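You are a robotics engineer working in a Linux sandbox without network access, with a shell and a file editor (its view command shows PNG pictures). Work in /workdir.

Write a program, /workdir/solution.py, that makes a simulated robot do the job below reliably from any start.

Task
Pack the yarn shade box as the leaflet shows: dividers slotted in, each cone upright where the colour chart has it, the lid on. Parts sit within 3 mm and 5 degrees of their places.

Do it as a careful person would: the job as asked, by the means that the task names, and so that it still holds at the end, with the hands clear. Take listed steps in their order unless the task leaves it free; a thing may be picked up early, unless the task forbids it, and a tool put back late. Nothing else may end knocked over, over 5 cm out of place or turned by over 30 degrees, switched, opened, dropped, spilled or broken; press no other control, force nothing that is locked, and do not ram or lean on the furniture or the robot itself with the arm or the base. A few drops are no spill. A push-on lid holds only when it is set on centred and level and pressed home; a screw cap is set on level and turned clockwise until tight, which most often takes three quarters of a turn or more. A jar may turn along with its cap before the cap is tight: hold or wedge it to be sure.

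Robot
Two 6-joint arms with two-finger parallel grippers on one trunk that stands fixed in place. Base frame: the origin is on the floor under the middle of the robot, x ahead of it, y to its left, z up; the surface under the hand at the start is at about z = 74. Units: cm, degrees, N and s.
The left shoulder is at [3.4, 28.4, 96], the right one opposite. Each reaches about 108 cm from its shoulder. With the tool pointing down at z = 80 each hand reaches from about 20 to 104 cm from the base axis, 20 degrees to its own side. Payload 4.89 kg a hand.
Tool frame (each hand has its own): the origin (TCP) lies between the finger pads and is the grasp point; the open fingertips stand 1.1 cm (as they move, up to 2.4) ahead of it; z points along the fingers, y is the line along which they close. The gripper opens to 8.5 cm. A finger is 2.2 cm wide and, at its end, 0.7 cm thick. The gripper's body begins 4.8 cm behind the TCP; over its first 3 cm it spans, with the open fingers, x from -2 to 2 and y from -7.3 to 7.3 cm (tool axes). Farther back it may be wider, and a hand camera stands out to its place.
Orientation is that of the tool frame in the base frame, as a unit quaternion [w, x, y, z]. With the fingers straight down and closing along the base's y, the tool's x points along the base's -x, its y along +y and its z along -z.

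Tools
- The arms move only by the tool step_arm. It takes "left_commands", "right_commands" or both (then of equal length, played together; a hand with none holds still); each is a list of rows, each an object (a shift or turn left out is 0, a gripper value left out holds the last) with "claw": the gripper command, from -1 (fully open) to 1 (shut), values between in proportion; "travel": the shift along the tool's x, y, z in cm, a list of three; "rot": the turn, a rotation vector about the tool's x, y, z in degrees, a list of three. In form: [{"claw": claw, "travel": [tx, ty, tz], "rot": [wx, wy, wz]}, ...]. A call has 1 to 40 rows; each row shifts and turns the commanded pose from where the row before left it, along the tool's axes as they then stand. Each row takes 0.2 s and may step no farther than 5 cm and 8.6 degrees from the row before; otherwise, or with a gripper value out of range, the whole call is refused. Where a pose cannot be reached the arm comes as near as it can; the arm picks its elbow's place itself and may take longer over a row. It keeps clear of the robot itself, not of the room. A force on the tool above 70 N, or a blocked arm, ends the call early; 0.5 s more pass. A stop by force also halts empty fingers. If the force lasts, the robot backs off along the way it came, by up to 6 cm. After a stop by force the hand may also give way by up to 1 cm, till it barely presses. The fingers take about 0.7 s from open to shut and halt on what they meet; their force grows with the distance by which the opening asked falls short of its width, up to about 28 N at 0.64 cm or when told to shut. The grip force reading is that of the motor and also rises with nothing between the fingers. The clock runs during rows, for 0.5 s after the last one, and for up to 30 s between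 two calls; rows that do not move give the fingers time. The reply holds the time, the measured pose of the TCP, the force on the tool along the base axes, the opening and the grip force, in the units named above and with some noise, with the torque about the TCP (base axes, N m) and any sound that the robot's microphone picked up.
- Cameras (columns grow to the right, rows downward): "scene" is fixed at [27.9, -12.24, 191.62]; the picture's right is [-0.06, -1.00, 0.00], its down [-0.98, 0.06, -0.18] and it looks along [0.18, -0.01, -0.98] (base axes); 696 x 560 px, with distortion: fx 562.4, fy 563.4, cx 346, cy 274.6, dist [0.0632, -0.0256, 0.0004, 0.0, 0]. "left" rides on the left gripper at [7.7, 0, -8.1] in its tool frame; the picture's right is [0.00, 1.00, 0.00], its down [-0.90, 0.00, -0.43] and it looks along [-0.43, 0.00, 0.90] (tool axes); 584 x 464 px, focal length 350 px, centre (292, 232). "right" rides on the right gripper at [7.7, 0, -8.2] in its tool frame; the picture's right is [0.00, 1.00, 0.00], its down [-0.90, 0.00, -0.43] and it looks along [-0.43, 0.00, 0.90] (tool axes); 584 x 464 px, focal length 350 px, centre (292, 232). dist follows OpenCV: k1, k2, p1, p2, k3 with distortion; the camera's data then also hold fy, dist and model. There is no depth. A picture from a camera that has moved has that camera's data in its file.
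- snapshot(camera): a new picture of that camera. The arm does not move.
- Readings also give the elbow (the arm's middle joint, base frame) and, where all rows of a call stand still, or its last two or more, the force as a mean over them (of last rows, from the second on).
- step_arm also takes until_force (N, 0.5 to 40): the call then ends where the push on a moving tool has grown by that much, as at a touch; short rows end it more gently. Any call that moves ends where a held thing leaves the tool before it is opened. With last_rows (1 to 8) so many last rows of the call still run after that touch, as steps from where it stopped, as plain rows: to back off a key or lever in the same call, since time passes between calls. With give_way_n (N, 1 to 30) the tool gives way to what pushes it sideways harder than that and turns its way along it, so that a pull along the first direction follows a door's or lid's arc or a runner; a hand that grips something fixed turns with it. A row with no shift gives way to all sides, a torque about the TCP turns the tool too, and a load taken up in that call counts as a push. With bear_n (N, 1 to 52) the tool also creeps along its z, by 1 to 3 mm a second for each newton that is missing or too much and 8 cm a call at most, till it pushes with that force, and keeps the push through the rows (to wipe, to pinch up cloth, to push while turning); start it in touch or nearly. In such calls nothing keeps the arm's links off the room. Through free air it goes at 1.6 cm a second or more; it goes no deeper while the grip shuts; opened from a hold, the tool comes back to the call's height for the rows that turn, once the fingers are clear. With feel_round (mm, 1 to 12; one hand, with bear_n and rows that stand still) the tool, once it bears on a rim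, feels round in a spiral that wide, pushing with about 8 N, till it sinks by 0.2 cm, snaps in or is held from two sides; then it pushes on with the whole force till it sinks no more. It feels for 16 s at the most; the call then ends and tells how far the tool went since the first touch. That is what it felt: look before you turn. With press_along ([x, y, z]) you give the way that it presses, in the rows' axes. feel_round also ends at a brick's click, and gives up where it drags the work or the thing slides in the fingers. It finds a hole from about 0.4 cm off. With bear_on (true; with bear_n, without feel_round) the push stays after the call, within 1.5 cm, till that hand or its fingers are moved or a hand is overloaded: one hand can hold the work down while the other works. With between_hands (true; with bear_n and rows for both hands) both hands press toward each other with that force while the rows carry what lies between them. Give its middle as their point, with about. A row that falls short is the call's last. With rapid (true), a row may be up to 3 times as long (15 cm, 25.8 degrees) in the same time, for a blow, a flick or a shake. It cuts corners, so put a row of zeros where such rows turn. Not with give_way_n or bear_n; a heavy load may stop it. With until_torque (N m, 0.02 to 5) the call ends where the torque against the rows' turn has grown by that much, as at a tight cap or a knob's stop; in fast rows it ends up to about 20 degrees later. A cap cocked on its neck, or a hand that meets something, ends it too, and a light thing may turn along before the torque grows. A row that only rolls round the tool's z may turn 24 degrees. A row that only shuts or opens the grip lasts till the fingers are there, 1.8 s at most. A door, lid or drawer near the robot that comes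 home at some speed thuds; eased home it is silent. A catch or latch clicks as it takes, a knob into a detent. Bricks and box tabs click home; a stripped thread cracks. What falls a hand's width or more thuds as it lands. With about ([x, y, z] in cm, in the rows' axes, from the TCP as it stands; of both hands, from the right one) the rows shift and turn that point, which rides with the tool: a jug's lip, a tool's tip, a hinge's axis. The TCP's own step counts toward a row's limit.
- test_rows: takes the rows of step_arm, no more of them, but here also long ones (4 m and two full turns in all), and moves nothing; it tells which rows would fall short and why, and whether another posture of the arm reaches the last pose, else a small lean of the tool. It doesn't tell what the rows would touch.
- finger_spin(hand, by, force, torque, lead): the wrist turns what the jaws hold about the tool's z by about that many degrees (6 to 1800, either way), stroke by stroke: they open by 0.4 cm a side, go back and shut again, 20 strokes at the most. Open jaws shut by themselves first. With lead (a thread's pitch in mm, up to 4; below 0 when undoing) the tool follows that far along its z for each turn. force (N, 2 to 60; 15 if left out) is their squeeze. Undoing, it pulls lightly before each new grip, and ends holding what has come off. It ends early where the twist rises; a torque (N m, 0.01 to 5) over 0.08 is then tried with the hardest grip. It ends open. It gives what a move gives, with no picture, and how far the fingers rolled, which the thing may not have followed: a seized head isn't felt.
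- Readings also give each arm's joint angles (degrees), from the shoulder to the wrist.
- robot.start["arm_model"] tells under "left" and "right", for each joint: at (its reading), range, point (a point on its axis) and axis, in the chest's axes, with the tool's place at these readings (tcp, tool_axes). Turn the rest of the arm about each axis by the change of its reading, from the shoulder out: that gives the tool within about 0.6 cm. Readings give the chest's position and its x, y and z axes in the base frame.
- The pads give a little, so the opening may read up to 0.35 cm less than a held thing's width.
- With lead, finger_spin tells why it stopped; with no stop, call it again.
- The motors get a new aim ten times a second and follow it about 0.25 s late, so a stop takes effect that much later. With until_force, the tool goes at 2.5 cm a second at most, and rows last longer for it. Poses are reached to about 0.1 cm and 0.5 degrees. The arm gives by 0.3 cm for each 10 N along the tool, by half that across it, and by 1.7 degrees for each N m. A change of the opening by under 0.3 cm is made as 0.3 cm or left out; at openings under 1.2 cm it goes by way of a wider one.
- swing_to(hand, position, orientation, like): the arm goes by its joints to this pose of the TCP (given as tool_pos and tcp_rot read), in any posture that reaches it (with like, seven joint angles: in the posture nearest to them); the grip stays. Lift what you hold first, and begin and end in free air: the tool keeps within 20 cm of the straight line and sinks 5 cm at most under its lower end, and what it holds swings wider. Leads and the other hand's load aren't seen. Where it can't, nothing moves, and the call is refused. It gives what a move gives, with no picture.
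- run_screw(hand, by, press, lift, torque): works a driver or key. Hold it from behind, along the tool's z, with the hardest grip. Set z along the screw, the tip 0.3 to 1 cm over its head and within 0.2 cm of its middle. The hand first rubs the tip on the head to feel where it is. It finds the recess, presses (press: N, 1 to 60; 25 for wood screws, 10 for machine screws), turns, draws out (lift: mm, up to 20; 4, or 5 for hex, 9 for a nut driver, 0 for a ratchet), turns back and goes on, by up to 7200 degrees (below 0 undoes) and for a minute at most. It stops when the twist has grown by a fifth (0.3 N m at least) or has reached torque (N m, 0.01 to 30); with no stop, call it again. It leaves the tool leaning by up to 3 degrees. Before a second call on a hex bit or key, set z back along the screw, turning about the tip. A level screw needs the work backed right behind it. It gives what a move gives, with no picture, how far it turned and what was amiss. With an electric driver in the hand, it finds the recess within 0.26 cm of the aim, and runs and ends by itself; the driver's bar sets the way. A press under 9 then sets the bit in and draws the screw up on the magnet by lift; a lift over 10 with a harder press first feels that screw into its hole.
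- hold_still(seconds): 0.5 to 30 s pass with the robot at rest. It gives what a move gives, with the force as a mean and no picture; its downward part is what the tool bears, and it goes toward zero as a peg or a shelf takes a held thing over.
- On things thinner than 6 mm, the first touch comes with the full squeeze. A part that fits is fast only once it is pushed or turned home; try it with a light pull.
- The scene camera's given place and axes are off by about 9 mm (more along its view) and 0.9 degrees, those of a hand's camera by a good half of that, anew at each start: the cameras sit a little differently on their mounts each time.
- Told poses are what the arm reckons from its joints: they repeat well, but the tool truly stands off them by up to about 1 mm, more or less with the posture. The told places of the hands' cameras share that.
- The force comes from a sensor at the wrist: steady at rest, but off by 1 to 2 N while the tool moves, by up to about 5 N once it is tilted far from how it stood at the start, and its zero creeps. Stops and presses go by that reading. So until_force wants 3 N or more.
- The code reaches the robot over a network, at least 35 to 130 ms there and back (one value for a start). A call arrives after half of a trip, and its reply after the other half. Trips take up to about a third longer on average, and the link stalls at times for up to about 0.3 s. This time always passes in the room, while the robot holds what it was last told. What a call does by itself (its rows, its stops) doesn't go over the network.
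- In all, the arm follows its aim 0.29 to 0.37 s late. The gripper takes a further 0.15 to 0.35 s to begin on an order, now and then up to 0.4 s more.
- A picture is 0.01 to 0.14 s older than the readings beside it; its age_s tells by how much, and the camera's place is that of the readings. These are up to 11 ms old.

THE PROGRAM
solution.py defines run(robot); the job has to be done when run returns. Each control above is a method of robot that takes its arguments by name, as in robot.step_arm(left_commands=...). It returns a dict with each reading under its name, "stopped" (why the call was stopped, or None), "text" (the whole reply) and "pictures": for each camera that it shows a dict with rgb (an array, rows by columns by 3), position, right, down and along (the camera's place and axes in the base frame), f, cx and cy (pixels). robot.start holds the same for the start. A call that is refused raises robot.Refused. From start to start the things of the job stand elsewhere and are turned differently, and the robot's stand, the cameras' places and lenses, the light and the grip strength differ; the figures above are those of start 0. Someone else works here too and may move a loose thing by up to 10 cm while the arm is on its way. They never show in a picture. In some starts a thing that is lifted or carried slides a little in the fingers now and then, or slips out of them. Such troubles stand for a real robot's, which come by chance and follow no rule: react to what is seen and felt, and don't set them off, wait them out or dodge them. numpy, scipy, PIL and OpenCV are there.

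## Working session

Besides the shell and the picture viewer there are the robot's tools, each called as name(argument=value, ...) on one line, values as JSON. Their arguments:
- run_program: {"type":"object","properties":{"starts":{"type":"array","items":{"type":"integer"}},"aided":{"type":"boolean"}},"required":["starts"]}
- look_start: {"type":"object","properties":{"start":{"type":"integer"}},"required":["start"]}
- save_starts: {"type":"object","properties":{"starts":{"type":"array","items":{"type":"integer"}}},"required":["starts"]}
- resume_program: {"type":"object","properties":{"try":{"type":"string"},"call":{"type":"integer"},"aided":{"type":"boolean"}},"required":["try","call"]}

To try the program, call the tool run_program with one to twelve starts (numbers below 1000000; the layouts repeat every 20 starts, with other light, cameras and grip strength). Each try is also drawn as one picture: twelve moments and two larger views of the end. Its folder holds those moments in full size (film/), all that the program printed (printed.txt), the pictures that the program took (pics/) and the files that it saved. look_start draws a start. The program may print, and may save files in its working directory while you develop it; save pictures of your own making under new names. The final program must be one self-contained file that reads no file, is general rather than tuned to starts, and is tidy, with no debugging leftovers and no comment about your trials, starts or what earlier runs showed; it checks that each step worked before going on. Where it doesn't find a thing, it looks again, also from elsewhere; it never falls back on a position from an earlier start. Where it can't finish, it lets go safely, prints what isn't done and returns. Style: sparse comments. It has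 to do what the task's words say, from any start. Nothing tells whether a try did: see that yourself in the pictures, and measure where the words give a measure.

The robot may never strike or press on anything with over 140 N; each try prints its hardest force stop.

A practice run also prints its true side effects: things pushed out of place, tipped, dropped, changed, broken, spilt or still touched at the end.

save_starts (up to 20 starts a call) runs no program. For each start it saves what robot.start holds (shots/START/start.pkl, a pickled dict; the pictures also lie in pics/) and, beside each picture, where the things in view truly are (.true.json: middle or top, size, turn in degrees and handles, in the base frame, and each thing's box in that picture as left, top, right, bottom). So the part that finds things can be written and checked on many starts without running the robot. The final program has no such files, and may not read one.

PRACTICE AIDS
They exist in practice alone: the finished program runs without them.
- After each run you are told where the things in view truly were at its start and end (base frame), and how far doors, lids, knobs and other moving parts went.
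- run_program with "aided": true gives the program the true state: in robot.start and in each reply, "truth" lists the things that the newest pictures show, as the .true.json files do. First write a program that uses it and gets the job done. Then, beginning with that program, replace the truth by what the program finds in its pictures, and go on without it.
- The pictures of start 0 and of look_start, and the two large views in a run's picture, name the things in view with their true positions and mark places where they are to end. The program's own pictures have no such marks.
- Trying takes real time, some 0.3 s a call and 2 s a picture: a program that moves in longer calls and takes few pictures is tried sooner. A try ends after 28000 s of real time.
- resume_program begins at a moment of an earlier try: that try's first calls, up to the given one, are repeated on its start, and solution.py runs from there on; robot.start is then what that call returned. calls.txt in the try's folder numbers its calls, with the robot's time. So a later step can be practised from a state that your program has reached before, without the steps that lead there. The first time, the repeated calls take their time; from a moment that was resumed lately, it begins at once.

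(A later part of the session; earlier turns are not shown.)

```bash
cd /workdir; cat src/e_things.py src/f_search.py src/g_grip.py
```

```text
class Slab:
    def __init__(self, half, low, high, paint=NAVY, middle=(0, 0)):
        self.low, self.high = np.r_[np.subtract(middle, half), low], np.r_[np.add(middle, half), high]
        self.corners = np.array(list(product(*zip(self.low, self.high))))
        self.paint = paint

    def skin(self, spacing):
        """Rows of surface point, normal times area, paint."""
        size, rows = self.high - self.low, []
        counts = np.ceil(size / spacing)
        ticks = [low + (np.arange(n) + 0.5) * s / n for low, s, n in zip(self.low, size, counts)]
        for axis, (sign, end) in product(range(3), ((-1, self.low), (1, self.high))):
            points = list(product(*ticks[:axis], [end[axis]], *ticks[axis + 1:]))
            normal = sign * np.eye(3)[axis] * size.prod() / size[axis] / len(points)
            rows += [[*point, *normal, self.paint] for point in points]
        return np.array(rows)


class Lathe:
    def __init__(self, *profile):
        """The profile runs from the top to the bottom as (radius, z, paint up to there)."""
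        self.profile = np.array(profile, float)
        self.corners = np.concatenate([circle(r, z, 12)[0] for r, z, _ in profile])
        self.paint = int(profile[len(profile) // 2][2])

    def skin(self, spacing):
        rows = []
        for start, end in zip(self.profile, self.profile[1:]):
            rings = int(np.ceil(np.linalg.norm((end - start)[:2]) / spacing))
            dr, dz, _ = (end - start) / rings
            for ring in np.arange(rings) + 0.5:
                radius = start[0] + ring * dr
                points, _, inward = circle(radius, start[1] + ring * dz, int(2 * np.pi * radius / spacing) + 2)
                normals = (dr * Z + dz * inward) * 2 * np.pi * radius / len(points)
                rows.append(np.c_[points, normals, np.full(len(points), end[2])])
        return np.concatenate(rows)


class Thing:
    """A rigid thing with its last known pose; sure tells whether it is still taken to be there."""

    def __init__(self, name, *pieces):
        self.name, self.pieces = name, pieces
        self.pose, self.sure, self.packed = None, False, False
        self.points = self.skin(0.4)[:, :3]
        self.middle = (self.points.min(0) + self.points.max(0)) / 2

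    def skin(self, spacing):
        return np.concatenate([piece.skin(spacing) for piece in self.pieces])

    def seen_at(self, pose):
        self.pose, self.sure = pose, True

    @property
    def centre(self):
        return self.pose(self.middle)

    @property
    def standing(self):
        return self.pose.R[2, 2] > 1 - 1e-9


def new_box():
    half, middle = np.subtract(OUTER, INNER) / 2, np.add(OUTER, INNER) / 2
    walls = [Slab((half[0], OUTER[1]), FLOOR, RIM, CREAM, (s * middle[0], 0)) for s in (-1, 1)]
    walls += [Slab((OUTER[0], half[1]), FLOOR, RIM, CREAM, (0, s * middle[1])) for s in (-1, 1)]
    return Thing("box", *walls, Slab(BASE, 0, FLOOR))


# The tool's pose in a part's frame before and after the fingers shut; press is a further way to feel forward.
Grip = namedtuple("Grip", "start seat width cost press")


def grip_at(tips, width, cost, skew=0.0, press=0.0):
    """A grip by the pose of the shut fingertips. With skew, shutting turns the part by that angle."""
    ahead = fingertip(width)
    return Grip((tips @ Pose(R=turn(skew * X))).backed(ahead), tips.backed(ahead), width, cost, press)


def grips_from_above(lowest, width, yaws, tilts):
    """Grips on something round, with the fingertips no lower than that."""
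    return [grip_at(Pose((lowest + 1.1 * np.sin(np.radians(abs(tilt)))) * Z, tool_axes(yaw, tilt)), width, abs(tilt) / 20)
            for yaw, tilt in product(yaws, tilts)]


class Part(Thing):
    """A thing to pack. Each kind gives its grips, its edges in any posture and its crown, the edges from above.

    slack is its freedom when it stands, play the slope of its x and y axes that still counts as standing,
    and grain the spacing of the surface points by which it is searched for.
    """
    spins = (0, 180)

    def righted(self, views, pose):
        return pose

    def stood(self, pose):
        return flat(pose.p, pose.yaw) if pose.R[2, 2] > 0 and np.all(np.abs(pose.R[2, :2]) < self.play) else pose


class Card(Part):
    """A divider. Its frame lies in the middle of its top edge, x along it."""
    slack, play, grain = (0, 3, 0, 0, 0, 5), (0.022, 0.18), 1.2
    upturned = Pose(-CARD_HEIGHT * Z, turn(180 * X))

    def __init__(self, length):
        name = "long divider" if length == LONG else "short divider"
        super().__init__(name, Slab((length / 2, CARD / 2), -CARD_HEIGHT, 0, CREAM))
        self.length = length
        self.grips = [*self.face_grips(), *self.edge_grips()]

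    def face_grips(self):
        end, middle = self.length / 2, 0 if self.length == LONG else -0.7
        for yaw, tilt, depth, x in product((0, 180), (0, -20, 20, -38, 38), (2.1, 1.2, 0.6),
                                           (0, -end / 2, end / 2, 2 - end, end - 1)):
            tips = Pose().spun(yaw) @ Pose((middle + x, 0, -depth), tool_axes(0, tilt))
            for skew in (0, -20, 20):
                cost = 2.1 - depth + abs(skew) / 10 + 3 * bool(tilt or x) + abs(x) / 10
                yield grip_at(tips, CARD, cost, skew)
                yield grip_at(self.upturned @ tips, CARD, cost + 8, skew)

    def edge_grips(self):
        end = self.length / 2 - 1.3
        for face, yaw, roll, x in product((-90, 90), (0, 180), (0, -25, 25), (-5.5, 5.5, -end, end, 0)):
            sine, cosine = np.sin(np.radians(abs(roll))), np.cos(np.radians(roll))
            tips = Pose((x, 0, -CARD_HEIGHT / 2), turn(face * X)) @ Pose(R=tool_axes(yaw, 0, roll))
            cost = 5 + abs(roll) / 12 + abs(x) / 20 + 3 * (x == 0)
            yield grip_at(tips.backed(0.1 - sine * CARD_HEIGHT / 2), CARD_HEIGHT * cosine, cost, press=0.9)

    def crown(self, view, pose):
        return card_edges(self.length)

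    def edges(self, view, pose):
        """The face toward the camera and, on a standing divider, the far side of its upper edge."""
        near = np.copysign(CARD / 2, pose.inverse()(view.camera.p)[1])
        face = Pose((0, near, -CARD_HEIGHT / 2), turn(90 * X))
        edges = np.array(placed(rectangle((self.length / 2, CARD_HEIGHT / 2), 0), face))
        if abs(pose.R[2, 2]) < 0.6:
            return edges
        end, z = self.length / 2 - 0.5, 0 if pose.R[2, 2] > 0 else -CARD_HEIGHT
        return np.concatenate([edges, segments(((-end, -near, z), (end, -near, z), near * Y))], axis=1)

    def turns(self, rng, count):
        roll = rng.choice([0, 60, 90, 90, 120], count) + rng.normal(0, 8, count)
        return Rotation.from_euler("ZYX", np.c_[rng.uniform(0, 180, count), rng.normal(0, 9, count), roll], True)

    def righted(self, views, pose):
        """Tells the top edge from the bottom edge by the notches."""
        places, depth = ((-1, 0, 1), -0.9) if self.length == LONG else ((-0.5, 0.5), 0.9 - CARD_HEIGHT)
        points = np.array([[(n * PITCH + x, 0, depth + z) for x in np.linspace(-0.9, 0.9, 19)]
                           for n in places for z in (-0.4, 0, 0.4)])

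        def notches(pose):
            total = 0.0
            for view in views:
                rgb, seen = view.colours(pose(points))
                light = np.log(rgb + 10)
                odd = np.linalg.norm(light - light[:, [0]], axis=2), np.linalg.norm(light - light[:, [-1]], axis=2)
                total += np.minimum(np.minimum(*odd)[:, 5:-5].max(1), 0.5) @ seen.all(1)
            return total

        return max(pose, pose @ self.upturned, key=notches)


class Cone(Part):
    """A cone of yarn. Its frame lies on top of its core."""
    slack, play, grain = (1, 1, 0, 0, 0, 0), (0.08, 0.08), 0.8
    spins = range(0, 360, 15)
    grips = grips_from_above(-2.1, 3.05, spins, range(-32, 33, 8))
    grips += [grip_at(Pose(-4.6 * Z, tool_axes(spin, tilt)).backed(-1), 4.0, 5 + abs(abs(tilt) - 90) / 15)
              for spin, tilt in product(spins, (-180, -150, -120, -90, -60, 60, 90, 120, 150))]

    def __init__(self, shade):
        step, foot = SHOULDER - CONE_HEIGHT, 0.35 - CONE_HEIGHT
        super().__init__(NAMES[shade] + " cone", Lathe(
            (0, 0, TAN), (CORE_R, 0, TAN), (CORE_R, step, TAN), (SHOULDER_R, step, shade),
            (HEM_R, HEM - CONE_HEIGHT, shade), (FOOT_R, foot, shade), (FOOT_R, -CONE_HEIGHT, TAN),
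            (0, -CONE_HEIGHT, TAN)))
        self.shade = shade
        self.place = Pose(((shade % 4 - 1.5) * PITCH, (1 - shade // 4) * PITCH, FLOOR + CONE_HEIGHT))

    def crown(self, view, pose):
        boxed = pose.p[2] > view.arm.table + CONE_HEIGHT + FLOOR / 2
        return cone_edges(view, pose, FLOOR + CONE_HEIGHT - RIM if boxed else CONE_HEIGHT)

    def edges(self, view, pose):
        return cone_edges(view, pose, CONE_HEIGHT)

    def turns(self, rng, count):
        return Rotation.from_quat(rng.normal(size=(count, 4)))


class Lid(Part):
    """Its frame lies in the middle of its lower edge."""
    slack, play, grain = LEVEL, (0.02, 0.026), 2.2
    grips = grips_from_above(KNOB_TOP - 1.9, 2 * KNOB_R, (-90, 90), (0, -12, 12))
    place = Pose(FLOOR * Z)

    def __init__(self):
        knob = Lathe((0, KNOB_TOP, TAN), (KNOB_R, KNOB_TOP, TAN), (KNOB_R, LID_HEIGHT, TAN))
        super().__init__("lid", Slab(LID, 0, LID_HEIGHT), knob)

    def edges(self, view, pose):
        return LID_EDGES

    crown = edges

    def turns(self, rng, count):
        return Rotation.from_euler("ZYX", np.c_[rng.uniform(0, 180, count), rng.normal(0, 12, (count, 2))], True)


def palette_of(views, box):
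    """The RGB of every paint in this camera, from the rim and floor of the empty box and the bench around it."""
    def colour(half, z):
        samples = [view.colours(box(rectangle(half, z)[0])) for view in views]
        return np.median(np.concatenate([rgb[seen] for rgb, seen in samples]), axis=0)

    cream = colour(np.add(OUTER, INNER) / 2, RIM)
    return np.array([*PAINTS * cream, colour((5, 3), FLOOR), colour(np.add(BASE, 2.5), 0)])


def likeness(view, paints, others, width):
    """Maps from -1 to 1 of how well each paint explains the picture; other things count as unknown."""
    palette = view.arm.palette
    rgb, floor = view.rgb[::2, ::2], 0.14 * palette[CREAM].mean()
    apart = {}
    for paint in {*paints, CREAM, TAN, NAVY, BENCH}:
        light = np.clip(rgb.sum(2, keepdims=True) / palette[paint].sum(), 0.2, 1.6)
        apart[paint] = np.linalg.norm(np.log((rgb + floor) / (light * palette[paint] + floor)), axis=2)
    rivals = [apart[paint] for paint in apart if paint not in paints]
    rival = np.minimum(np.min(rivals, axis=0), 0.2)
    maps = {paint: np.float32(np.clip((rival - apart[paint]) / 0.04, -1, 1)) for paint in paints}
    for thing in others if NAVY not in paints else ():
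        for piece in thing.pieces:
            mask = np.zeros(rgb.shape[:2], np.uint8)
            pixels = np.clip(view.project(thing.pose(piece.corners)) / 2, -3000, 3000)
            cv2.fillConvexPoly(mask, cv2.convexHull(np.int32(pixels)), 1)
            mask = cv2.dilate(mask, np.ones((3, 3), np.uint8)) > 0
            for paint, image in maps.items() if piece.paint != NAVY else ():
                alike = np.linalg.norm(unit(palette[paint]) - unit(palette[piece.paint])) < 0.07
                image[mask] = np.clip(image[mask], -0.3, 0.1 if alike else 1)
    for paint, image in maps.items():
        image = cv2.GaussianBlur(image * view.clear[::2, ::2], (0, 0), 1.5)
        maps[paint] = image - 2 * np.maximum(cv2.GaussianBlur(image, (0, 0), width), 0)
    return maps


def search(views, part, others, centre, radius, lowest, rng):
    """The likeliest poses of a part near the centre, from the colours of its surface in all views."""
    skin = part.skin(part.grain)
    points, normals, paints = np.float32(skin[:, :3] - part.middle), np.float32(skin[:, 3:6]), skin[:, 6].astype(int)
    width = np.median(np.ptp(points, axis=0))
    maps = [likeness(view, set(paints), others, 0.4 * width * view.f / np.linalg.norm(view.camera.p - centre))
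            for view in views]

    def score(middles, turns):
        R, total = np.float32(turns.as_matrix()), 0.0
        world = points @ R.transpose(0, 2, 1) + np.float32(middles)[:, None]
        for view, images in zip(views, maps):
            toward = np.einsum("ni,nij->nj", unit(view.camera.p - middles), R)
            area, pixels = np.maximum(toward @ normals.T, 0), view.project(world) / 2
            for paint, image in images.items():
                total += (area[:, paints == paint] * view.sample(image, pixels[:, paints == paint])).sum(1)
        astray = np.maximum(np.linalg.norm((middles - centre)[:, :2], axis=1) - radius, 0)
        return total / len(views) - 10 * (np.maximum(lowest - world[..., 2].min(1), 0) + astray)

    cloud = centre + rng.uniform(-1, 1, (60000, 3)) * [radius, radius, 5]
    votes = sum(view.sample(images[part.pieces[0].paint], view.project(cloud.reshape(-1, 100, 3)) / 2).ravel()
                for view, images in zip(views, maps))
    turns = part.turns(rng, 3000)
    anchors = points[rng.integers(len(points), size=3000)] * 0.7
    middles = cloud[rng.choice(np.argsort(-votes)[:300], 3000)] - turns.apply(anchors)
    values = score(middles, turns)
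    reach = np.maximum(np.linalg.norm(np.abs(points).max(0) * (1 - np.eye(3)), axis=1), 2)
    for step, keep in zip(np.geomspace(1.2, 0.1, 24), np.geomspace(200, 8, 24).astype(int)):
        order = distinct(values, middles, turns, step)[:keep]
        brood = np.tile(order, 1000 // keep + 4)
        noise = rng.normal(0, step, (len(brood), 6)) * (rng.random((len(brood), 6)) < 0.5)
        noise[:len(order)] = 0
        middles = middles[brood] + turns[brood].apply(noise[:, :3])
        turns = turns[brood] * Rotation.from_rotvec(noise[:, 3:] / reach)
        values = score(middles, turns).reshape(-1, len(order))
        best = values.argmax(0) * len(order) + np.arange(len(order))
        values, middles, turns = values.max(0), middles[best], turns[best]
    return [(values[i], Pose(middles[i], turns[i].as_matrix()) @ Pose(-part.middle))
            for i in distinct(values, middles, turns, 1.0)]


def distinct(values, middles, turns, cell):
    """Indices from the best value down, without near copies."""
    order = np.argsort(-values)
    keys = np.round(np.c_[middles / (2 * cell), turns.apply(Z) * 1.5][order])
    return order[np.sort(np.unique(keys, axis=0, return_index=True)[1])]


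def unhidden(edges_of, cloud):
    """A model for fit without the edges that lie behind the cloud's points."""
    tree = cKDTree(cloud)

    def model(view, pose):
        edges = edges_of(view, pose)
        points = pose(edges[0])
        rays = points[:, None] + unit(view.camera.p - points)[:, None] * np.arange(0.5, 9, 0.3)[:, None]
        free = tree.query(rays, distance_upper_bound=0.3)[0].min(1) > 0.3
        return edges[:, free] if free.any() else edges
    return model


Plan = namedtuple("Plan", "cost arm part grip opening")


def hand(opening, width):
    """The space that a gripper takes in its tool's frame while it shuts from the opening to the width."""
    tip, gap = fingertip(width), opening / 2
    return [Slab((1.1, gap + 0.75), tip - 1.0, tip), Slab((1.1, gap + 1.4), tip - 2.4, tip - 1.0),
            Slab((1.5, gap + 2.0), tip - 4.2, tip - 2.4), Slab((2.0, max(gap + 3.1, 6)), -7.8, tip - 4.2),
            Slab((4.0, 4.5), -25, -7.8), Slab((2.5, 4.5), -25, -7.0, middle=CAMERA_PLACE[:2])]


def clearance(tool, slabs, cloud, table=-np.inf):
    points = tool.inverse()(cloud)
    gaps = [np.maximum(slab.low - points, points - slab.high).max(1).min(initial=9) for slab in slabs]
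    return min(*gaps, min(tool(slab.corners)[:, 2].min() for slab in slabs) - table)


def span(part, grip):
    """The opening that just admits the part, and the part's points that stand beside the gripper's body."""
    points = grip.start.inverse()(part.points)
    between = (np.abs(points[:, 0]) < 1.4) & (points[:, 2] < fingertip(grip.width) + grip.press)
    return max(2 * np.abs(points[between, 1]).max(initial=0), grip.width), part.points[points[:, 2] < -3]


def hover_for(arm, grasp):
    return grasp.backed(max(7.5, (arm.table + 12.5 - grasp.p[2]) / max(-grasp.R[2, 2], 0.6)))


def plan_grip(arm, part, cloud, spurned):
    """The cheapest reachable grip with room for the hand, or None. Grasps like the spurned ones cost more."""
    cloud = cloud[np.linalg.norm(cloud - part.centre, axis=1) < 12 + np.ptp(part.points[:, 0])]
    options, best = [], None
    for grip in part.grips:
        tool = part.pose @ grip.start
        if tool.lean < 52:
            failed = sum(np.linalg.norm(old.p - tool.p) < 1 and angle_of(old.R.T @ tool.R) < 20 for old in spurned)
            options.append((grip.cost + (tool.lean / 30) ** 2 + arm.twist(tool) / 120 + 2.5 * failed, grip, tool))
    for cost, grip, tool in sorted(options, key=lambda option: option[0]):
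        if best and cost >= best.cost:
            break
        width, beside = span(part, grip)
        obstacles = np.r_[cloud, part.pose(beside)]
        for margin, extra in ((1.6, 0), (0.8, 1)):
            room = clearance(tool, hand(width + margin, grip.width), obstacles, arm.table)
            total = cost + extra + max(1 - room, 0)
            if room > 0.12 and not (best and total >= best.cost) and arm.reaches(tool, hover_for(arm, tool)):
                best = Plan(total, arm, part, grip, width + margin)
    return best


def plan_handover(giver, taker):
    """The giver's pose and the taker's plan for passing the load on so that it can be stood up, or None."""
    part, first, options = giver.load, giver.held.inverse(), []
    body = first(np.concatenate([slab.skin(0.6)[:, :3] for slab in hand(giver.opening + 1.2, giver.opening)]))
    for grip in part.grips:
        a, b = first.R[:, 2], grip.start.R[:, 2]
        apart = np.degrees(np.arccos(np.clip(a @ b, -1, 1)))
        if grip.start.lean < 40 and 50 < apart < 112 and np.allclose(grip.start.R, grip.seat.R):
            up, across = -unit(a + b), giver.sign * unit(b - a)
            middle = Pose((first.p + grip.start.p) / 2, np.c_[np.cross(across, up), across, up]).inverse()
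            twist = abs(tool_angles(middle.R @ grip.start.R)[0])
            options.append((grip.cost + apart / 40 + twist / 200, grip, middle))
    for cost, grip, middle in sorted(options, key=lambda option: option[0])[:60]:
        width, beside = span(part, grip)
        if clearance(grip.start, hand(width + 1.6, grip.width), np.r_[body, beside]) > 0.4:
            for yaw, x in product((0, -25, 25), (54, 46, 62)):
                pose = flat((x, 0, giver.table + 17), yaw) @ middle
                grasp = pose @ grip.start
                if giver.reaches(pose @ first) and taker.reaches(grasp, hover_for(taker, grasp)):
                    return pose @ first, Plan(cost, taker, part, grip, width + 1.6)
    return None


def rim_in_sight(tool, box):
    """How many rim points of the short or of the long walls, whichever are fewer, the hand's camera would show."""
    q = (tool @ Pose(CAMERA_PLACE, CAMERA_AXES)).inverse()(box(RIM_EDGES[0]))
    column, row = (q[:, :2] / q[:, 2:]).T
    seen = (np.abs(column) < 0.78) & (row > -0.62) & (row < 0.2) & ((np.abs(column) > 0.2) | (row < -0.2))
    long = np.abs(RIM_EDGES[1][:, 0]) > 0.5
    return min(seen[long].sum(), seen[~long].sum())
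```

```bash
cd /workdir; cat src/h_scene.py src/z_debug.py
```

```text
class Scene:
    """Where things are, as far as the hand cameras have shown."""

    def __init__(self, robot):
        self.arms = self.left, self.right = Arm(robot, "left"), Arm(robot, "right")
        self.box, self.rack, self.lid = new_box(), Thing("rack", Slab((5, 6.8), 0, 1.6)), Lid()
        self.cards = [Card(length) for length in (LONG, LONG, SHORT, SHORT, SHORT)]
        self.cones = [Cone(shade) for shade in range(len(NAMES))]
        self.parts = [*self.cards, *self.cones, self.lid]
        self.area = self.lid_home = None
        self.rng = np.random.default_rng(0)

    def things(self, *but):
        left_out = [*but, self.left.load, self.right.load]
        return [thing for thing in (self.box, self.rack, *self.parts) if thing.sure and thing not in left_out]

    def cloud(self, *but):
        return np.concatenate([thing.pose(thing.points) for thing in self.things(*but)])

    def other(self, arm):
        return self.right if arm is self.left else self.left

    def use(self, arm):
        self.other(arm).park()
        return arm

    def arm_for(self, part, p):
        """Cones are the left arm's and the rest the right arm's, unless they lie well on the other side."""
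        arm = self.left if part in self.cones else self.right
        return arm if p[1] * arm.sign > -18 else self.other(arm)

    def near_box(self, points, margin=0.0):
        return bool(np.all(np.abs(self.box.pose.inverse()(points)[..., :2]) < np.add(BASE, margin), axis=-1).any())

    def move_box(self, pose):
        for part in self.parts:
            if part.packed:
                part.pose = pose @ self.box.pose.inverse() @ part.pose
        self.box.seen_at(pose)

    def survey_box(self, arm):
        spots = [np.array([x, y * arm.sign, arm.table + 4]) for x in (60, 48, 72) for y in (3, 32, -12)]
        for spot in [self.box.centre] + spots if self.box.sure else spots:
            view = arm.inspect(spot, 46, tilt=8)
            box = view and find_box(view.without([arm.load] if arm.load else []), spot, 26)
            if box:
                return self.move_box(like(box, self.box.pose.yaw) if self.box.sure else box)
        raise Failure("the box was not found")

    def track_box(self, *views):
        """Refines the box's pose; False unless a short and a long wall show about where they were."""
        loose = [part for part in self.parts if part.sure and not (part.packed and part in self.cards)]
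        views, table = [view.without(loose) for view in views], views[0].arm.table
        box, share = fit(views, RIM_EDGES, self.box.pose.at_height(table), LEVEL, (10, 4, 2))
        if share < 0.6 or not np.max([walls_seen(view, box) for view in views], axis=0).all():
            return False
        self.move_box(level(box, table))
        return True

    def prepare(self, arm):
        """Calibrates an arm's camera on the empty box and finds the box's labelled side."""
        self.survey_box(self.use(arm))
        centre, heading = self.box.pose(RIM * Z), arm.heading(self.box.pose.p)
        across, aside = heading + wrap(self.box.pose.yaw + 90 - heading, 180), 9 * turn(heading * Z) @ Y
        stances = [(across, -18, 0), (heading, 24, aside), (heading, 12, -aside),
                   (heading - 85, 0, 0), (heading + 85, 0, 0)]
        views = [arm.inspect(centre + shift, 29, yaw, tilt) for yaw, tilt, shift in sorted(stances, key=lambda s: s[0])]
        views = [view for view in views if view]
        require(len(views) > 2, "the box is out of sight")
        mount, box, agreeing = calibrate(arm, views, self.box.pose.at_height(arm.table))
        evidence = sum(label_evidence(view, box) for view in views)
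        require(agreeing > 0.75 and abs(evidence) > 0.4, "the box was not seen well enough")
        arm.mount, arm.table, arm.palette = mount, box.p[2], palette_of(views, box)
        self.box.seen_at(box if evidence > 0 else box.spun(180))
        return True

    def note_cones(self, view, spot):
        """Takes note of missing cones that stand on the table, the surest shades first."""
        sightings = []
        for top in find_discs(view, spot, 30, view.arm.table + CONE_HEIGHT, CORE_R):
            pose, share = fit([view], self.cones[0].edges, Pose(top), Cone.slack, (3, 2, 2), coloured=True)
            shade = shade_of(view, pose.p)
            if share > 0.6 and shade is not None and not self.near_box(top):
                distances = np.linalg.norm(SHADES - shade, axis=1)
                sightings.append((distances.min(), self.cones[distances.argmin()], pose))
        for distance, cone, pose in sorted(sightings, key=lambda sighting: sighting[0]):
            taken = any(known.sure and np.linalg.norm(known.pose.p - pose.p) < 2 for known in self.cones)
            if distance < 0.22 and not cone.sure and not taken:
                cone.seen_at(pose)

    def note_cards(self, view, spot):
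        for length, pose in sorted(find_cards(view, spot, 20), key=lambda found: found[1].p[0]):
            taken = any(known.sure and np.linalg.norm(known.pose.p - pose.p) < 2 for known in self.cards)
            missing = [card for card in self.cards if card.length == length and not card.sure]
            if missing and not taken and not self.near_box(pose.p, 1):
                missing[0].seen_at(pose)

    def note_lid(self, view, spot):
        pose = find_lid(view, spot, 26, view.arm.table)
        if pose and not self.near_box(pose.p):
            self.lid.seen_at(pose)

    def scan(self, arm, parts, note, distance, spots):
        for x, y in spots:
            if not all(part.sure for part in parts):
                spot = np.array([x, y, arm.table + 4])
                view = self.use(arm).inspect(spot, distance, tilt=8)
                if view:
                    note(view, spot)

    def survey_cones(self):
        self.scan(self.left, self.cones, self.note_cones, 36,
                  ((42, 0), (42, 25), (62, 12), (60, 42), (80, 38), (80, 8), (42, 45), (62, -12), (80, -10)))
        return True

    def survey_rest(self):
        arm = self.right
        self.scan(arm, self.cards, self.note_cards, 36, ((48, -33), (58, -28), (38, -33), (55, -45)))
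        self.scan(arm, [self.lid], self.note_lid, 44, ((72, -35), (60, -40), (75, -20), (50, -30)))
        cards = [card.pose for card in self.cards if card.sure]
        if cards:
            self.rack.seen_at(flat(np.mean([card.p for card in cards], axis=0), cards[0].yaw).at_height(arm.table))
        self.area, self.lid_home = Delaunay(self.cloud()[::25, :2]), self.lid.pose
        return True

    def refit(self, views, part, reach=8):
        """The part's pose as the views have it, or None if it is not about where it was."""
        edges, slack = (part.crown, part.slack) if part.standing else (part.edges, (0.1, 0.1, 0.1, 0, 0, 0))
        coloured = not (part.standing and part in self.cards)
        pose, share = fit(views, unhidden(edges, self.cloud(part)), part.pose, slack, (reach, 3, 2), coloured)
        return pose if share > 0.5 else None

    def identify(self, views, part, spot):
        """Seeks a part in any posture near the spot, first where it was left."""
        others, model = self.things(part), unhidden(part.edges, self.cloud(part))
        twins = [thing.centre for thing in others if isinstance(thing, type(part))]
        for attempt in range(0 if part.pose else 1, 4):
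            guesses = search(views, part, others, spot, 16, views[0].arm.table, self.rng) if attempt else [(1, part.pose)]
            fits = []
            for value, guess in guesses[:8]:
                pose, share = fit(views, model, guess, (1, 1, 1, 15, 15, 15), (6, 3, 2), coloured=True)
                if value > 0 and all(np.linalg.norm(twin - pose(part.middle)) > 0.8 for twin in twins):
                    fits.append((value * share ** 2, share, pose))
            _, share, pose = max(fits, key=lambda found: found[0], default=(0, 0, None))
            if share > (0.7 if attempt else 0.8):
                return part.seen_at(part.stood(part.righted(views, pose)))
            if attempt and pose:
                others.append(copy(part))
                others[-1].pose = pose

    def examine(self, arm, spot, sought):
        """Looks at a spot from several sides, seeks a part there and brings its neighbours up to date."""
        heading = arm.heading(spot)
        views = [arm.inspect(spot, 30, heading + yaw, tilt) or arm.inspect(spot, 30, heading + yaw / 2, tilt)
                 for yaw, tilt in ((-75, -12), (0, 16), (0, -16), (75, -12))]
        views = [view for view in views if view]
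        if len(views) < 2:
            return
        self.track_box(*views)
        close = [part for part in self.parts
                 if sought not in (part, self.lid) and part.pose and np.linalg.norm(part.centre - spot) < 12]
        for part in close:
            if part.sure and not (part.packed and part in self.cards):
                pose = self.refit(views, part)
                part.pose, part.sure, part.packed = pose or part.pose, bool(pose), bool(pose) and part.packed
        sought.sure = False
        for part in [sought] + close:
            if not part.sure:
                self.identify(views, part, spot)

    def hunt(self, part):
        """Looks for a part where it last was, then around there, then all over the table."""
        grid = [np.array([x, y, TABLE + 3]) for x in (42, 60, 78) for y in range(-45, 46, 18)]
        last = np.r_[part.centre[:2], TABLE + 3] if part.pose else grid[8]
        for spot in [last] + sorted(grid, key=lambda p: np.linalg.norm(p - last)):
            arm = self.use(self.arm_for(part, spot))
            view = part not in self.cards and arm.inspect(spot, 40, tilt=8)
            if view:
                (self.note_lid if part is self.lid else self.note_cones)(view, spot)
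            if not part.sure:
                self.examine(arm, spot, part)
                if part.sure and np.linalg.norm((part.centre - spot)[:2]) > 9:
                    self.examine(arm, np.r_[part.centre[:2], spot[2]], part)
            if part.sure:
                return
        raise Unfinished(f"the {part.name} was not found")


import sys as _sys, pickle as _pickle, traceback as _traceback, time as _time
_run, _send, _fit, _search = run, Arm.send, fit, search
_views, _calls, _state = [], [], dict(depth=0, time=0.0, truth=None, drops={}, job=None)
INJECT = {}


def _where(n=4, skip=2):
    f, names = _sys._getframe(skip), []
    while f and len(names) < n:
        if not f.f_code.co_name.startswith(("_", "<")):
            names.append(f.f_code.co_name)
        f = f.f_back
    return names


def _say(*a):
    print("%6.1f" % _state["time"] + "  " * _state["depth"], *a)


def _fmt(a):
    if isinstance(a, Thing): return a.name
    if isinstance(a, Arm): return a.side
    if isinstance(a, Pose): return "P%s%s" % (a.p.round(2), turn_of(a.R).round(1))
    if isinstance(a, Plan): return "Plan(%.1f %s %s open %.1f w %.1f at %s ang %s)" % (a.cost, a.arm.side, a.part.name, a.opening, a.grip.width, a.grip.start.p.round(1), tool_angles((a.part.pose @ a.grip.start).R).round(0))
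    if isinstance(a, View): return "v%d" % getattr(a, "n", -1)
    if isinstance(a, (list, tuple)): return "[" + ",".join(_fmt(x) for x in a[:4]) + "]"
    if isinstance(a, np.ndarray): return str(a.round(1)) if a.size < 7 else "arr"
    if callable(a): return getattr(a, "__name__", "f")
    return str(a)


def _dlook(self):
    snap = self.robot.snapshot(camera=self.side)
    v = View(snap["pictures"][self.side], self)
    v.n = len(_views)
    _state["truth"] = snap.get("truth")
    _views.append(dict(side=self.side, tool=(v.tool.p, v.tool.R), opening=v.opening, mount=self.mount.copy(),
                       table=self.table, told=(v.told.p, v.told.R), where=_where(), time=self.reading["time"],
                       truth=snap.get("truth"), palette=self.palette,
                       things=[(t.name, t.sure, t.packed, t.pose and (t.pose.p, t.pose.R)) for t in (_state["job"].box, _state["job"].rack, *_state["job"].parts)]))
    return v


def _dsend(self, rows, **options):
    where = _where(7)
    if self.load and "carry" in where and "set_down" not in where and "hand_over" not in where and len(rows) > 5:
        kind = type(self.load).__name__
        rng, key = _state["rng"], id(self.load)
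        if key not in _state["drops"]:
            _state["drops"][key] = rng.random() < INJECT.get(kind, 0)
            if _state["drops"][key]:
                k = int(rng.integers(1, len(rows) - 3))
                rows = rows[:k + 3]
                rows[k]["claw"] = 1 - 2 * (self.opening + 2.5) / OPEN
                _say("INJECT drop of", self.load.name, "at row", k)
                self.robot.step_arm(**{self.side + "_commands": rows})
                rows, options = [{"claw": 1}, {}], {}
    try:
        return _send(self, rows, **options)
    finally:
        r = self.reading
        _state["time"] = r["time"]
        _calls.append({k: v for k, v in r.items() if k not in ("pictures", "truth")})
        extra = [l for l in r["text"].split("\n") if not l.startswith(("time", "left", "right", "chest")) or "out of reach" in l]
        extra = ["TOUCH" if "as much as was asked" in l else l for l in extra if l and not l.startswith("truth")]
        if extra or "dip" in where:
            _say("!!" if extra else "..", self.side, where[1:3], extra, self.pose.p, self.opening, r.get(self.side + "_mean force", r[self.side + "_force"]), r[self.side + "_moment"])


def fit(views, model, pose, *a, **k):
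    out = _fit(views, model, pose, *a, **k)
    w = _where(1)[0]
    if w in ("refit", "gauge", "track_box", "identify"):
        d = pose.inverse() @ out[0]
        _say("fit", w, _fmt(views), "%.2f" % out[1], d.p.round(2), turn_of(d.R).round(1), out[0].p.round(2) if w != "gauge" else "")
    return out


_lid_slide = lid_slide


def lid_slide(*a):
    out = _lid_slide(*a)
    _say("lid_slide", _fmt(out))
    return out


def search(*a):
    out = _search(*a)
    _say("search", [round(float(v), 1) for v, _ in out[:8]])
    return out


def _truth_of(part):
    key = "cone" if isinstance(part, Cone) else part.name
    near = [t for t in _state["truth"] or [] if key in t["name"]]
    if near and part.pose:
        t = min(near, key=lambda t: np.linalg.norm(t["centre"] - part.centre))
        return "true %s tilt %s yaw %s err %s" % (t["centre"], t["tilt"], t["yaw"], (part.centre - t["centre"]).round(2))


def _trace(cls, name):
    inner = getattr(cls, name)

    def _wrapped(self, *a, **k):
        _state["job"] = self
        _say(name, *map(_fmt, a))
        _state["depth"] += 1
        try:
            out = inner(self, *a, **k)
            if name == "identify":
                p = a[1]
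                _say("=>", p.name, p.sure, p.pose and (p.centre.round(2), "up", p.pose.R[:, 2].round(2), "yaw %.0f" % p.pose.yaw), _truth_of(p))
            elif name == "in_place":
                e = (self.box.pose @ a[1]).inverse() @ a[0].pose
                box = [t for t in _state["truth"] or [] if t["name"] == "shade box"]
                if np.linalg.norm(e.p) < 3: _say("=>", out, e.p.round(2), _truth_of(a[0]), box and (box[0]["centre"], box[0]["yaw"], self.box.pose.p.round(2), round(self.box.pose.yaw, 1)))
            elif name == "prepare":
                _say("=>", a[0].mount.round(2), self.box.pose.p.round(2), round(self.box.pose.yaw, 1))
            elif name.startswith("survey_") and name != "survey_box":
                _say("=>", [(p.name, p.sure and p.centre[:2].round(1).tolist()) for p in self.parts if (p in self.cones) == (name == "survey_cones")])
            elif out is not None and name not in ("pack", "take"):
                _say("=>", _fmt(out))
            return out
        finally:
            _state["depth"] -= 1
    setattr(cls, name, _wrapped)


for _n in ("prepare survey_box survey_cones survey_rest identify examine hunt withdraw take seize hand_over free_spot set_down lower "
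           "dip press_home level_card put_card put_cone put_lid in_place pack audit close nudge").split():
    if hasattr(Job, _n):
        _trace(Job, _n)
Arm.look, Arm.send = _dlook, _dsend


def run(robot):
    np.set_printoptions(suppress=True, linewidth=250, precision=3)
    _state["rng"] = np.random.default_rng(int(np.asarray(robot.start["pictures"]["scene"]["rgb"], np.int64).sum()) + INJECT.get("seed", 0))
    out, _sys.stdout = _sys.stdout, open("log.txt", "w", buffering=1)
    try:
        _run(robot)
    except Exception:
        _traceback.print_exc(file=_sys.stdout)
    finally:
        _pickle.dump(dict(views=_views, calls=_calls), open("log.pkl", "wb"))
        _sys.stdout = out
        text = open("log.txt").read()
        print(text.count("Trying again"), "retries;", text.strip().split("\n")[-1])
```

```bash
cd /workdir; cat src/i_job.py
```

```text
class Job(Scene):
    def __init__(self, robot):
        super().__init__(robot)
        self.spurned = []

    def persist(self, step, *details):
        """Repeats a step until it reports that it is done."""
        for _ in range(10):
            try:
                if step(*details):
                    return
            except Failure as trouble:
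                print("Trying again:", trouble)
                self.withdraw()
        raise Unfinished("a step kept failing")

    def withdraw(self):
        """Frees and raises both hands, as far as that can be done."""
        for arm, recourse in product(self.arms, (self.set_down, self.lower, None)):
            try:
                if recourse and arm.load:
                    recourse(arm)
                elif not recourse and arm.aim.p[2] < arm.table + 14:
                    arm.move(arm.aim.at_height(arm.table + 15))
            except Failure as trouble:
                print("While letting go:", trouble)

    def plan(self, part):
        arm, cloud = self.arm_for(part, part.centre), self.cloud(part)
        plan = plan_grip(arm, part, cloud, self.spurned)
        if plan and plan.cost < 3:
            return plan
        second = plan_grip(self.other(arm), part, cloud, self.spurned)
        return second if second and (not plan or second.cost + 2 < plan.cost) else plan

    def take(self, parts):
        """Picks up the handiest of the parts and returns the arm that holds it."""
        plans = [plan for plan in map(self.plan, parts) if plan]
        require(plans, f"there is no room to grip the {parts[0].name}")
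        plan = min(plans, key=lambda plan: plan.cost + plan.part.centre[0] / 20)
        arm, part = self.use(plan.arm), plan.part
        if part in self.cards and part.standing:
            heading = arm.heading(part.pose.p)
            view = arm.inspect(part.pose.p, 24, heading + wrap(part.pose.yaw + 90 - heading, 180), tilt=8)
            self.confirm(part, view and fit_card(view, part.pose, part.length, 8))
            plan = plan_grip(arm, part, self.cloud(part), self.spurned)
            require(plan, f"there is no room to grip the {part.name}")
        self.seize(plan)
        if arm.feel(arm.aim.raised(2), force=15):
            part.sure = False
            arm.let_go()
            raise Failure(f"the {part.name} is stuck")
        return arm

    def confirm(self, part, pose):
        part.pose, part.sure = pose or part.pose, bool(pose)
        require(pose, f"the {part.name} is not where it was")

    def seize(self, plan):
        """Closes in on a part along the fingers and shuts them, looking before either."""
        _, arm, part, grip, opening = plan
        hover = hover_for(arm, part.pose @ grip.start)
        arm.travel(hover, arm.table + 14, opening=opening, rest=1)
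        self.confirm(part, self.refit([arm.look()], part))
        grasp = part.pose @ grip.start
        try:
            if arm.feel(grasp, rest=1):
                self.spurned.append(grasp)
                self.confirm(part, None)
            arm.grasp_view = arm.look()
            self.confirm(part, self.refit([arm.grasp_view], part, 6) and part.pose)
            if grip.press and arm.feel(grasp.backed(-grip.press), force=4, speed=0.25):
                arm.move(arm.aim.backed(fingertip(grip.width) - fingertip(opening)))
            if not max(grip.width - 0.5, 0.12) < arm.grip(0) < grip.width + 0.4:
                self.spurned.append(grasp)
                arm.grip(opening)
                self.confirm(part, None)
        except Failure:
            arm.move(hover_for(arm, arm.aim), speed=2)
            raise
        miss = grasp.inverse() @ arm.pose
        arm.load, arm.held = part, grip.seat.nudged(np.r_[miss.p * [1, 0, 1], turn_of(miss.R) * Y]).inverse()

    def carry(self, arm, goal, **options):
        """Takes the load to the goal, high enough to pass over all that stands on the way."""
        load, cloud = arm.held(arm.load.skin(1.5)[:, :3]), self.cloud()
        route = [arm.aim] + arm.path(arm.aim, goal, 4.5)
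        hang = max(pose.p[2] - pose(load)[:, 2].min() for pose in route)
        swept = cKDTree(np.concatenate([pose(load)[:, :2] for pose in route]))
        below = cloud[swept.query(cloud[:, :2], distance_upper_bound=2.5)[0] < 2.5]
        arm.travel(goal, below[:, 2].max(initial=arm.table + FLOOR + CONE_HEIGHT) + 1.5 + hang, **options)

    def gauge(self, view, edges, slack, reaches=(12, 6, 3, 2), coloured=True):
        """How the load lies off its supposed pose in the fingers, in its own frame."""
        supposed = view.tool @ view.arm.held
        pose, share = fit([view], edges, supposed, slack, reaches, coloured)
        require(share > 0.5, f"the {view.arm.load.name} has shifted in the fingers")
        return supposed.inverse() @ pose

    def hand_over(self, giver):
        """Passes a part that was picked up lying to the other hand, which takes it from its top."""
        part, found = giver.load, plan_handover(giver, self.other(giver))
        require(found, f"the {part.name} cannot be stood up in this grip")
        meeting, plan = found
        self.carry(giver, meeting, rest=2)
        view = giver.look()
        slack = (0.3, 0.3, 0.3, 5, 5, 0 if part in self.cones else 5)
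        giver.held = giver.held @ self.gauge(view, part.edges, slack)
        part.pose = view.tool @ giver.held
        self.seize(plan)
        giver.let_go()
        return self.use(plan.arm)

    def free_spot(self, arm):
        """A pose of the tool that rests its load on free table: upright if the grip allows, else tipped."""
        part, cloud = arm.load, self.cloud()
        if part is self.lid and self.lid_home:
            return min((self.lid_home.spun(spin) @ arm.held.inverse() for spin in part.spins), key=arm.twist)
        stance = arm.held.inverse()
        stance = Pose(R=tool_axes(0, *(tool_angles(stance.R)[1:] if stance.lean < 42 else (0, 30))))
        load, tree, options = (stance @ arm.held)(part.skin(1.5)[:, :3]), cKDTree(cloud[:, :2]), []
        for x, y, yaw in product(range(36, 73, 3), range(-48, 49, 3), range(-90, 91, 30)):
            pose = flat((x, y, arm.table - load[:, 2].min()), yaw)
            points = pose(load)[:, :2]
            room = tree.query(points, distance_upper_bound=7)[0].min()
            if room > 1.5 and (self.area.find_simplex(points) >= 0).all():
                options.append((np.linalg.norm(pose.p - arm.aim.p) / 25 + abs(yaw) / 200 - min(room, 7), pose @ stance))
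        slabs = hand(arm.opening + 1.2, arm.opening)
        for _, tool in sorted(options, key=lambda option: option[0]):
            if clearance(tool, slabs, cloud) > 1 and arm.reaches(tool, tool.raised(10), hover_for(arm, tool)):
                return tool
        raise Failure("there is no free spot on the table")

    def set_down(self, arm):
        goal = self.free_spot(self.use(arm))
        if arm.load is self.lid:
            self.swing_lid(arm, goal)
        else:
            self.carry(arm, goal.raised(7))
        self.lower(arm)

    def lower(self, arm):
        """Lowers the load till it rests on something, and leaves it there."""
        part = arm.load
        gap = (arm.aim @ arm.held)(part.points)[:, 2].min() - arm.table
        if not arm.feel(arm.aim.raised(1 - gap), force=4):
            arm.feel(arm.aim.raised(-1.8), force=3.5, speed=0.25)
        part.sure = False
        arm.let_go()

    def handiest(self, arm, place):
        """Of the places that are the same for the load, the one that suits the arm and its camera best."""
        cloud, slabs, options = self.cloud(), hand(arm.opening + 1.2, arm.opening), []
        cloud = cloud[np.linalg.norm(cloud - self.box.pose(place.p), axis=1) < 16]
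        for twin in map(place.spun, arm.load.spins):
            tool = self.box.pose @ twin @ arm.held.inverse()
            room, sight = clearance(tool, slabs, cloud), rim_in_sight(tool.raised(7.5), self.box.pose)
            if room > -0.2:
                options.append((arm.twist(tool) / 120 - min(room, 0.6) - min(sight / 25, 2), twin, tool))
        for _, twin, tool in sorted(options, key=lambda option: option[0]):
            if arm.reaches(tool, tool.raised(8.5)):
                return twin
        raise Failure(f"the {arm.load.name} cannot be put in with this grip")

    def dip(self, arm, entries, end=None):
        """Tries poses at which the load just meets its opening till it sinks in from one, and returns that or None.

        If only one end of a divider is to enter, the divider yields in the fingers where that end catches.
        """
        depth, caught, tools = 0.3, 0.0, [entry @ arm.held.inverse() for entry in entries]
        lever = 0 * X if end is None else entries[0].R @ X * end[0]
        if arm.feel(tools[0].raised(0.6)):
            return None
        arm.settle(tools[0].raised(0.3))
        for entry, tool in zip(entries, tools):
            if caught:
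                arm.follow([arm.aim.at_height(tool.p[2] + 0.3), tool.raised(0.3)], rest=2)
            zero = arm.support(lever)
            for depth in (depth, depth + 0.3):
                arm.follow([tool.raised(-depth)], rest=2)
                if arm.support(lever) > zero + 1.7:
                    caught = depth
                    break
            else:
                if caught and end is not None:
                    arm.held = arm.held @ about(-Z, np.degrees((0.15 - caught) / end[0]) * Y)
                return entry
            if caught > 1:
                break
        return None

    def press_home(self, arm, entry, seat):
        """Lowers a load that has entered its opening; True if it arrives at its seat."""
        if not entry:
            return False
        goal = entry.at_height(seat.p[2]) @ arm.held.inverse()
        arm.feel(goal.raised(-0.8), force=8, speed=0.4)
        return arm.pose.p[2] < goal.p[2] + 0.7

    def slot_long(self, arm, seat):
        """Feeds one end into its groove, then the other."""
        near, far = (np.array([side * LONG / 2, 0, -CARD_HEIGHT]) for side in (-1, 1))
        rim = seat.raised(CARD_HEIGHT)
        offsets = [*product([0.1], (0, 0.1, -0.1, 0.2, -0.2)), *product([0.22], (0, 0.1, -0.1, 0.3, -0.3))]
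        entry = self.dip(arm, [rim @ Pose((x, y, 0)) @ about(near, -4 * Y) for x, y in offsets], near)
        if entry:
            rim = rim @ Pose(rim.inverse()(entry.p) * Y)
            entry = self.dip(arm, [rim @ about(near, np.degrees(y / LONG) * Z) @ Pose(-x * X) @ about(far, -2.5 * Y)
                                   for x, y in offsets], far)
        return self.press_home(arm, entry and entry @ about(far, 2.5 * Y) @ Pose(0.1 * X), seat)

    def slot_short(self, arm, seat):
        """Finds the way between the walls, then into the notches."""
        offsets = [*product((0, 0.1, -0.1, 0.2, -0.2), [0]), *product((0, 0.1, -0.1), (0.2, -0.2))]
        entry = self.dip(arm, [seat @ Pose((x, y, CARD_HEIGHT)) for x, y in offsets])
        offsets = [*product((0, 0.15, -0.15, 0.3, -0.3), [0]), *product((0, 0.15, -0.15), (1.5, -1.5))]
        entry = entry and self.dip(arm, [entry @ flat((0, y, -CARD_HEIGHT / 2), yaw) for y, yaw in offsets])
        return self.press_home(arm, entry, seat)

    def level_card(self, arm, place):
        """Presses a divider on a wall's rim, which brings it level in the fingers and tells its height."""
        middle = np.add(OUTER, INNER)[int(arm.load.length == LONG)] / 2
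        rest = self.box.pose @ Pose(middle * place.R[:, 1] + (RIM + CARD_HEIGHT) * Z, place.R)
        goal = rest @ arm.held.inverse()
        self.carry(arm, goal.raised(3))
        require(arm.feel(goal.raised(-1), force=9, speed=0.4), "the divider missed the box's rim")
        now = arm.pose @ arm.held
        arm.held = arm.pose.inverse() @ flat(now.p, now.yaw).at_height(rest.p[2])

    def put_card(self, arm, place):
        card = arm.load
        if arm.held.R[0, 0] > 0:
            arm.held = arm.held.spun(180)
        require(abs(arm.held.p[0]) < 1.5 and angle_of(arm.held.R @ FLIP) < 6, "the divider needs a straighter grip")
        place = self.handiest(arm, place)
        for _ in range(4):
            lookout = self.box.pose @ place @ Pose((-4.5 if card.length == LONG else -1.5, 0, 6.4))
            self.carry(arm, lookout @ arm.held.inverse(), rest=2)
            view = arm.look()
            arm.held = arm.held @ self.gauge(view, held_edge, (0, 1, 0, 0, 0, 5), (10, 4, 2), coloured=False)
            shift = card_shift(view, view.tool @ arm.held, card.length)
            if shift is not None and abs(shift) > 0.12:
                arm.held = arm.held @ Pose(shift * X)
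            if not self.track_box(view):
                self.survey_box(arm)
                continue
            seat = self.box.pose @ place
            arm.move(seat.raised(6.4) @ arm.held.inverse())
            if (self.slot_long if card.length == LONG else self.slot_short)(arm, seat):
                break
            self.level_card(arm, place)
        else:
            raise Failure("the divider does not go in")
        arm.let_go()
        heading = arm.heading(seat.p)
        view = arm.inspect(seat.p, 26, heading + wrap(seat.yaw + 90 - heading, 180), tilt=-16)
        tracked = view and self.track_box(view)
        card.pose = self.box.pose @ place
        self.confirm(card, tracked and self.refit([view], card))
        card.sure = self.in_place(card, place)

    def put_cone(self, arm, place):
        cone, place, foot = arm.load, self.handiest(arm, place), -CONE_HEIGHT * Z
        for _ in range(3):
            self.carry(arm, (self.box.pose @ place @ arm.held.inverse()).raised(7.5), rest=1)
            view = arm.look()
            slide = self.gauge(view, cone.edges, (1, 1, 1, 8, 8, 0))
            arm.held = arm.held @ (slide if angle_of(slide.R) > 2.5 else Pose(slide(foot) - foot))
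            if self.track_box(view):
                break
            self.survey_box(arm)
        goal = self.box.pose @ place @ arm.held.inverse()
        arm.move(goal.raised(4.8))
        if arm.feel(goal.raised(1.0), force=4):
            arm.move(goal.raised(7.5))
            raise Failure(f"the {cone.name} met something above its cell")
        arm.settle(goal.raised(0.6))
        arm.feel(goal.raised(-0.4), force=3.5, speed=0.25)
        arm.let_go()
        view = arm.look()
        self.track_box(view)
        cone.pose = self.box.pose @ place
        self.confirm(cone, self.refit([view], cone, 12))

    def swing_lid(self, arm, goal):
        """Brings the lid above the goal. It is turned in front of the box, away from the boards."""
        waypoint = self.box.pose.p - 7 * X + (9 - (goal.R @ arm.held.p)[2]) * Z
        self.carry(arm, Pose(waypoint, arm.aim.R), speed=3)
        arm.move(Pose(waypoint, goal.R), goal.at_height(waypoint[2]), speed=3, rest=2)

    def put_lid(self, arm):
        seat = self.box.pose @ self.handiest(arm, self.lid.place)
        self.swing_lid(arm, seat @ arm.held.inverse())
        slide = lid_slide(arm.grasp_view, arm.look(), arm.held)
        require(slide and angle_of(slide.R) < 12, "the lid has shifted in the fingers")
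        arm.held = arm.held @ slide
        offsets = [0 * X] + [turn(angle * Z) @ X * size for size in (0.12, 0.25) for angle in range(0, 1080, 135)]
        entry = self.dip(arm, [seat @ Pose(offset + (RIM - FLOOR) * Z) for offset in offsets])
        require(self.press_home(arm, entry, seat), "the lid does not go on")
        self.lid.sure = False
        arm.let_go(2)

    def in_place(self, part, place, within=0.22):
        error = (self.box.pose @ place).inverse() @ part.pose
        straight = part in self.cones or abs(wrap(error.yaw, 180)) < 2.5
        return part.standing and straight and np.linalg.norm(error.p[:2]) < within and abs(error.p[2]) < 0.28

    def pack(self, parts, place):
        """One go at filling a place with any of the parts; True once it is filled."""
        for part in parts:
            if not part.sure:
                self.hunt(part)
            if self.in_place(part, place):
                part.packed, self.spurned = True, []
                return True
        arm = self.take(parts)
        if arm.held.inverse().lean > 42:
            arm = self.hand_over(arm)
        (self.put_cone if arm.load in self.cones else self.put_card)(arm, place)
        return False

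    def pack_cards(self):
        top = FLOOR + CARD_HEIGHT
        places = [(LONG, flat((0, y * PITCH, top), 0)) for y in (0.5, -0.5)]
        for length, place in places + [(SHORT, flat((x * PITCH, 0, top), 90)) for x in (-1, 0, 1)]:
            self.persist(self.pack, [card for card in self.cards if card.length == length and not card.packed], place)

    def pack_cones(self):
        for cone in self.cones:
            try:
                if not cone.packed:
                    self.persist(self.pack, [cone], cone.place)
            except Unfinished as trouble:
                print(f"Leaving the {cone.name}:", trouble)
        if not all(cone.packed for cone in self.cones):
            raise Unfinished("the lid stays off while cones are missing")

    def audit(self):
        """Measures the box and every cone in it; True if all are still in place."""
        arm = self.use(self.right)
        centre, heading = self.box.pose(RIM * Z), arm.heading(self.box.pose.p)
        views = [arm.inspect(centre, 28, heading + yaw, tilt) for yaw, tilt in ((60, 8), (0, -8), (-60, 8))]
        views = [view for view in views if view]
        if not (views and self.track_box(*views)):
            self.survey_box(arm)
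            return False
        for cone in self.cones:
            pose = self.refit(views, cone)
            cone.pose, cone.sure = pose or cone.pose, bool(pose)
            cone.packed = cone.sure and self.in_place(cone, cone.place, 0.26)
        return all(cone.packed for cone in self.cones)

    def close(self):
        """One go at the lid; True once it is on."""
        lid = self.lid
        if not lid.sure:
            self.hunt(lid)
        # The lid hides the box, but it can sink to its seat only around the box's walls.
        lid.packed = self.in_place(lid, lid.place, 1.5)
        if lid.packed:
            return True
        if self.near_box(lid.pose(lid.points), -0.5) or not lid.standing:
            self.set_down(self.take([lid]))
        elif self.audit():
            self.put_lid(self.take([lid]))
        else:
            self.pack_cones()
        return False

    def run(self):
        try:
            self.persist(self.prepare, self.left)
            self.persist(self.survey_cones)
            self.persist(self.prepare, self.right)
            self.persist(self.survey_rest)
            self.pack_cards()
            self.pack_cones()
            self.persist(self.close)
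        except Unfinished as trouble:
            print("Stopped:", trouble)
        self.withdraw()
        for arm in self.arms:
            try:
                arm.park()
            except Failure as trouble:
                print(f"The {arm.side} arm is not parked:", trouble)
        missing = [part.name for part in self.parts if not part.packed]
        print("Not in place: " + ", ".join(missing) if missing else "The box is packed.")


def run(robot):
    Job(robot).run()
```

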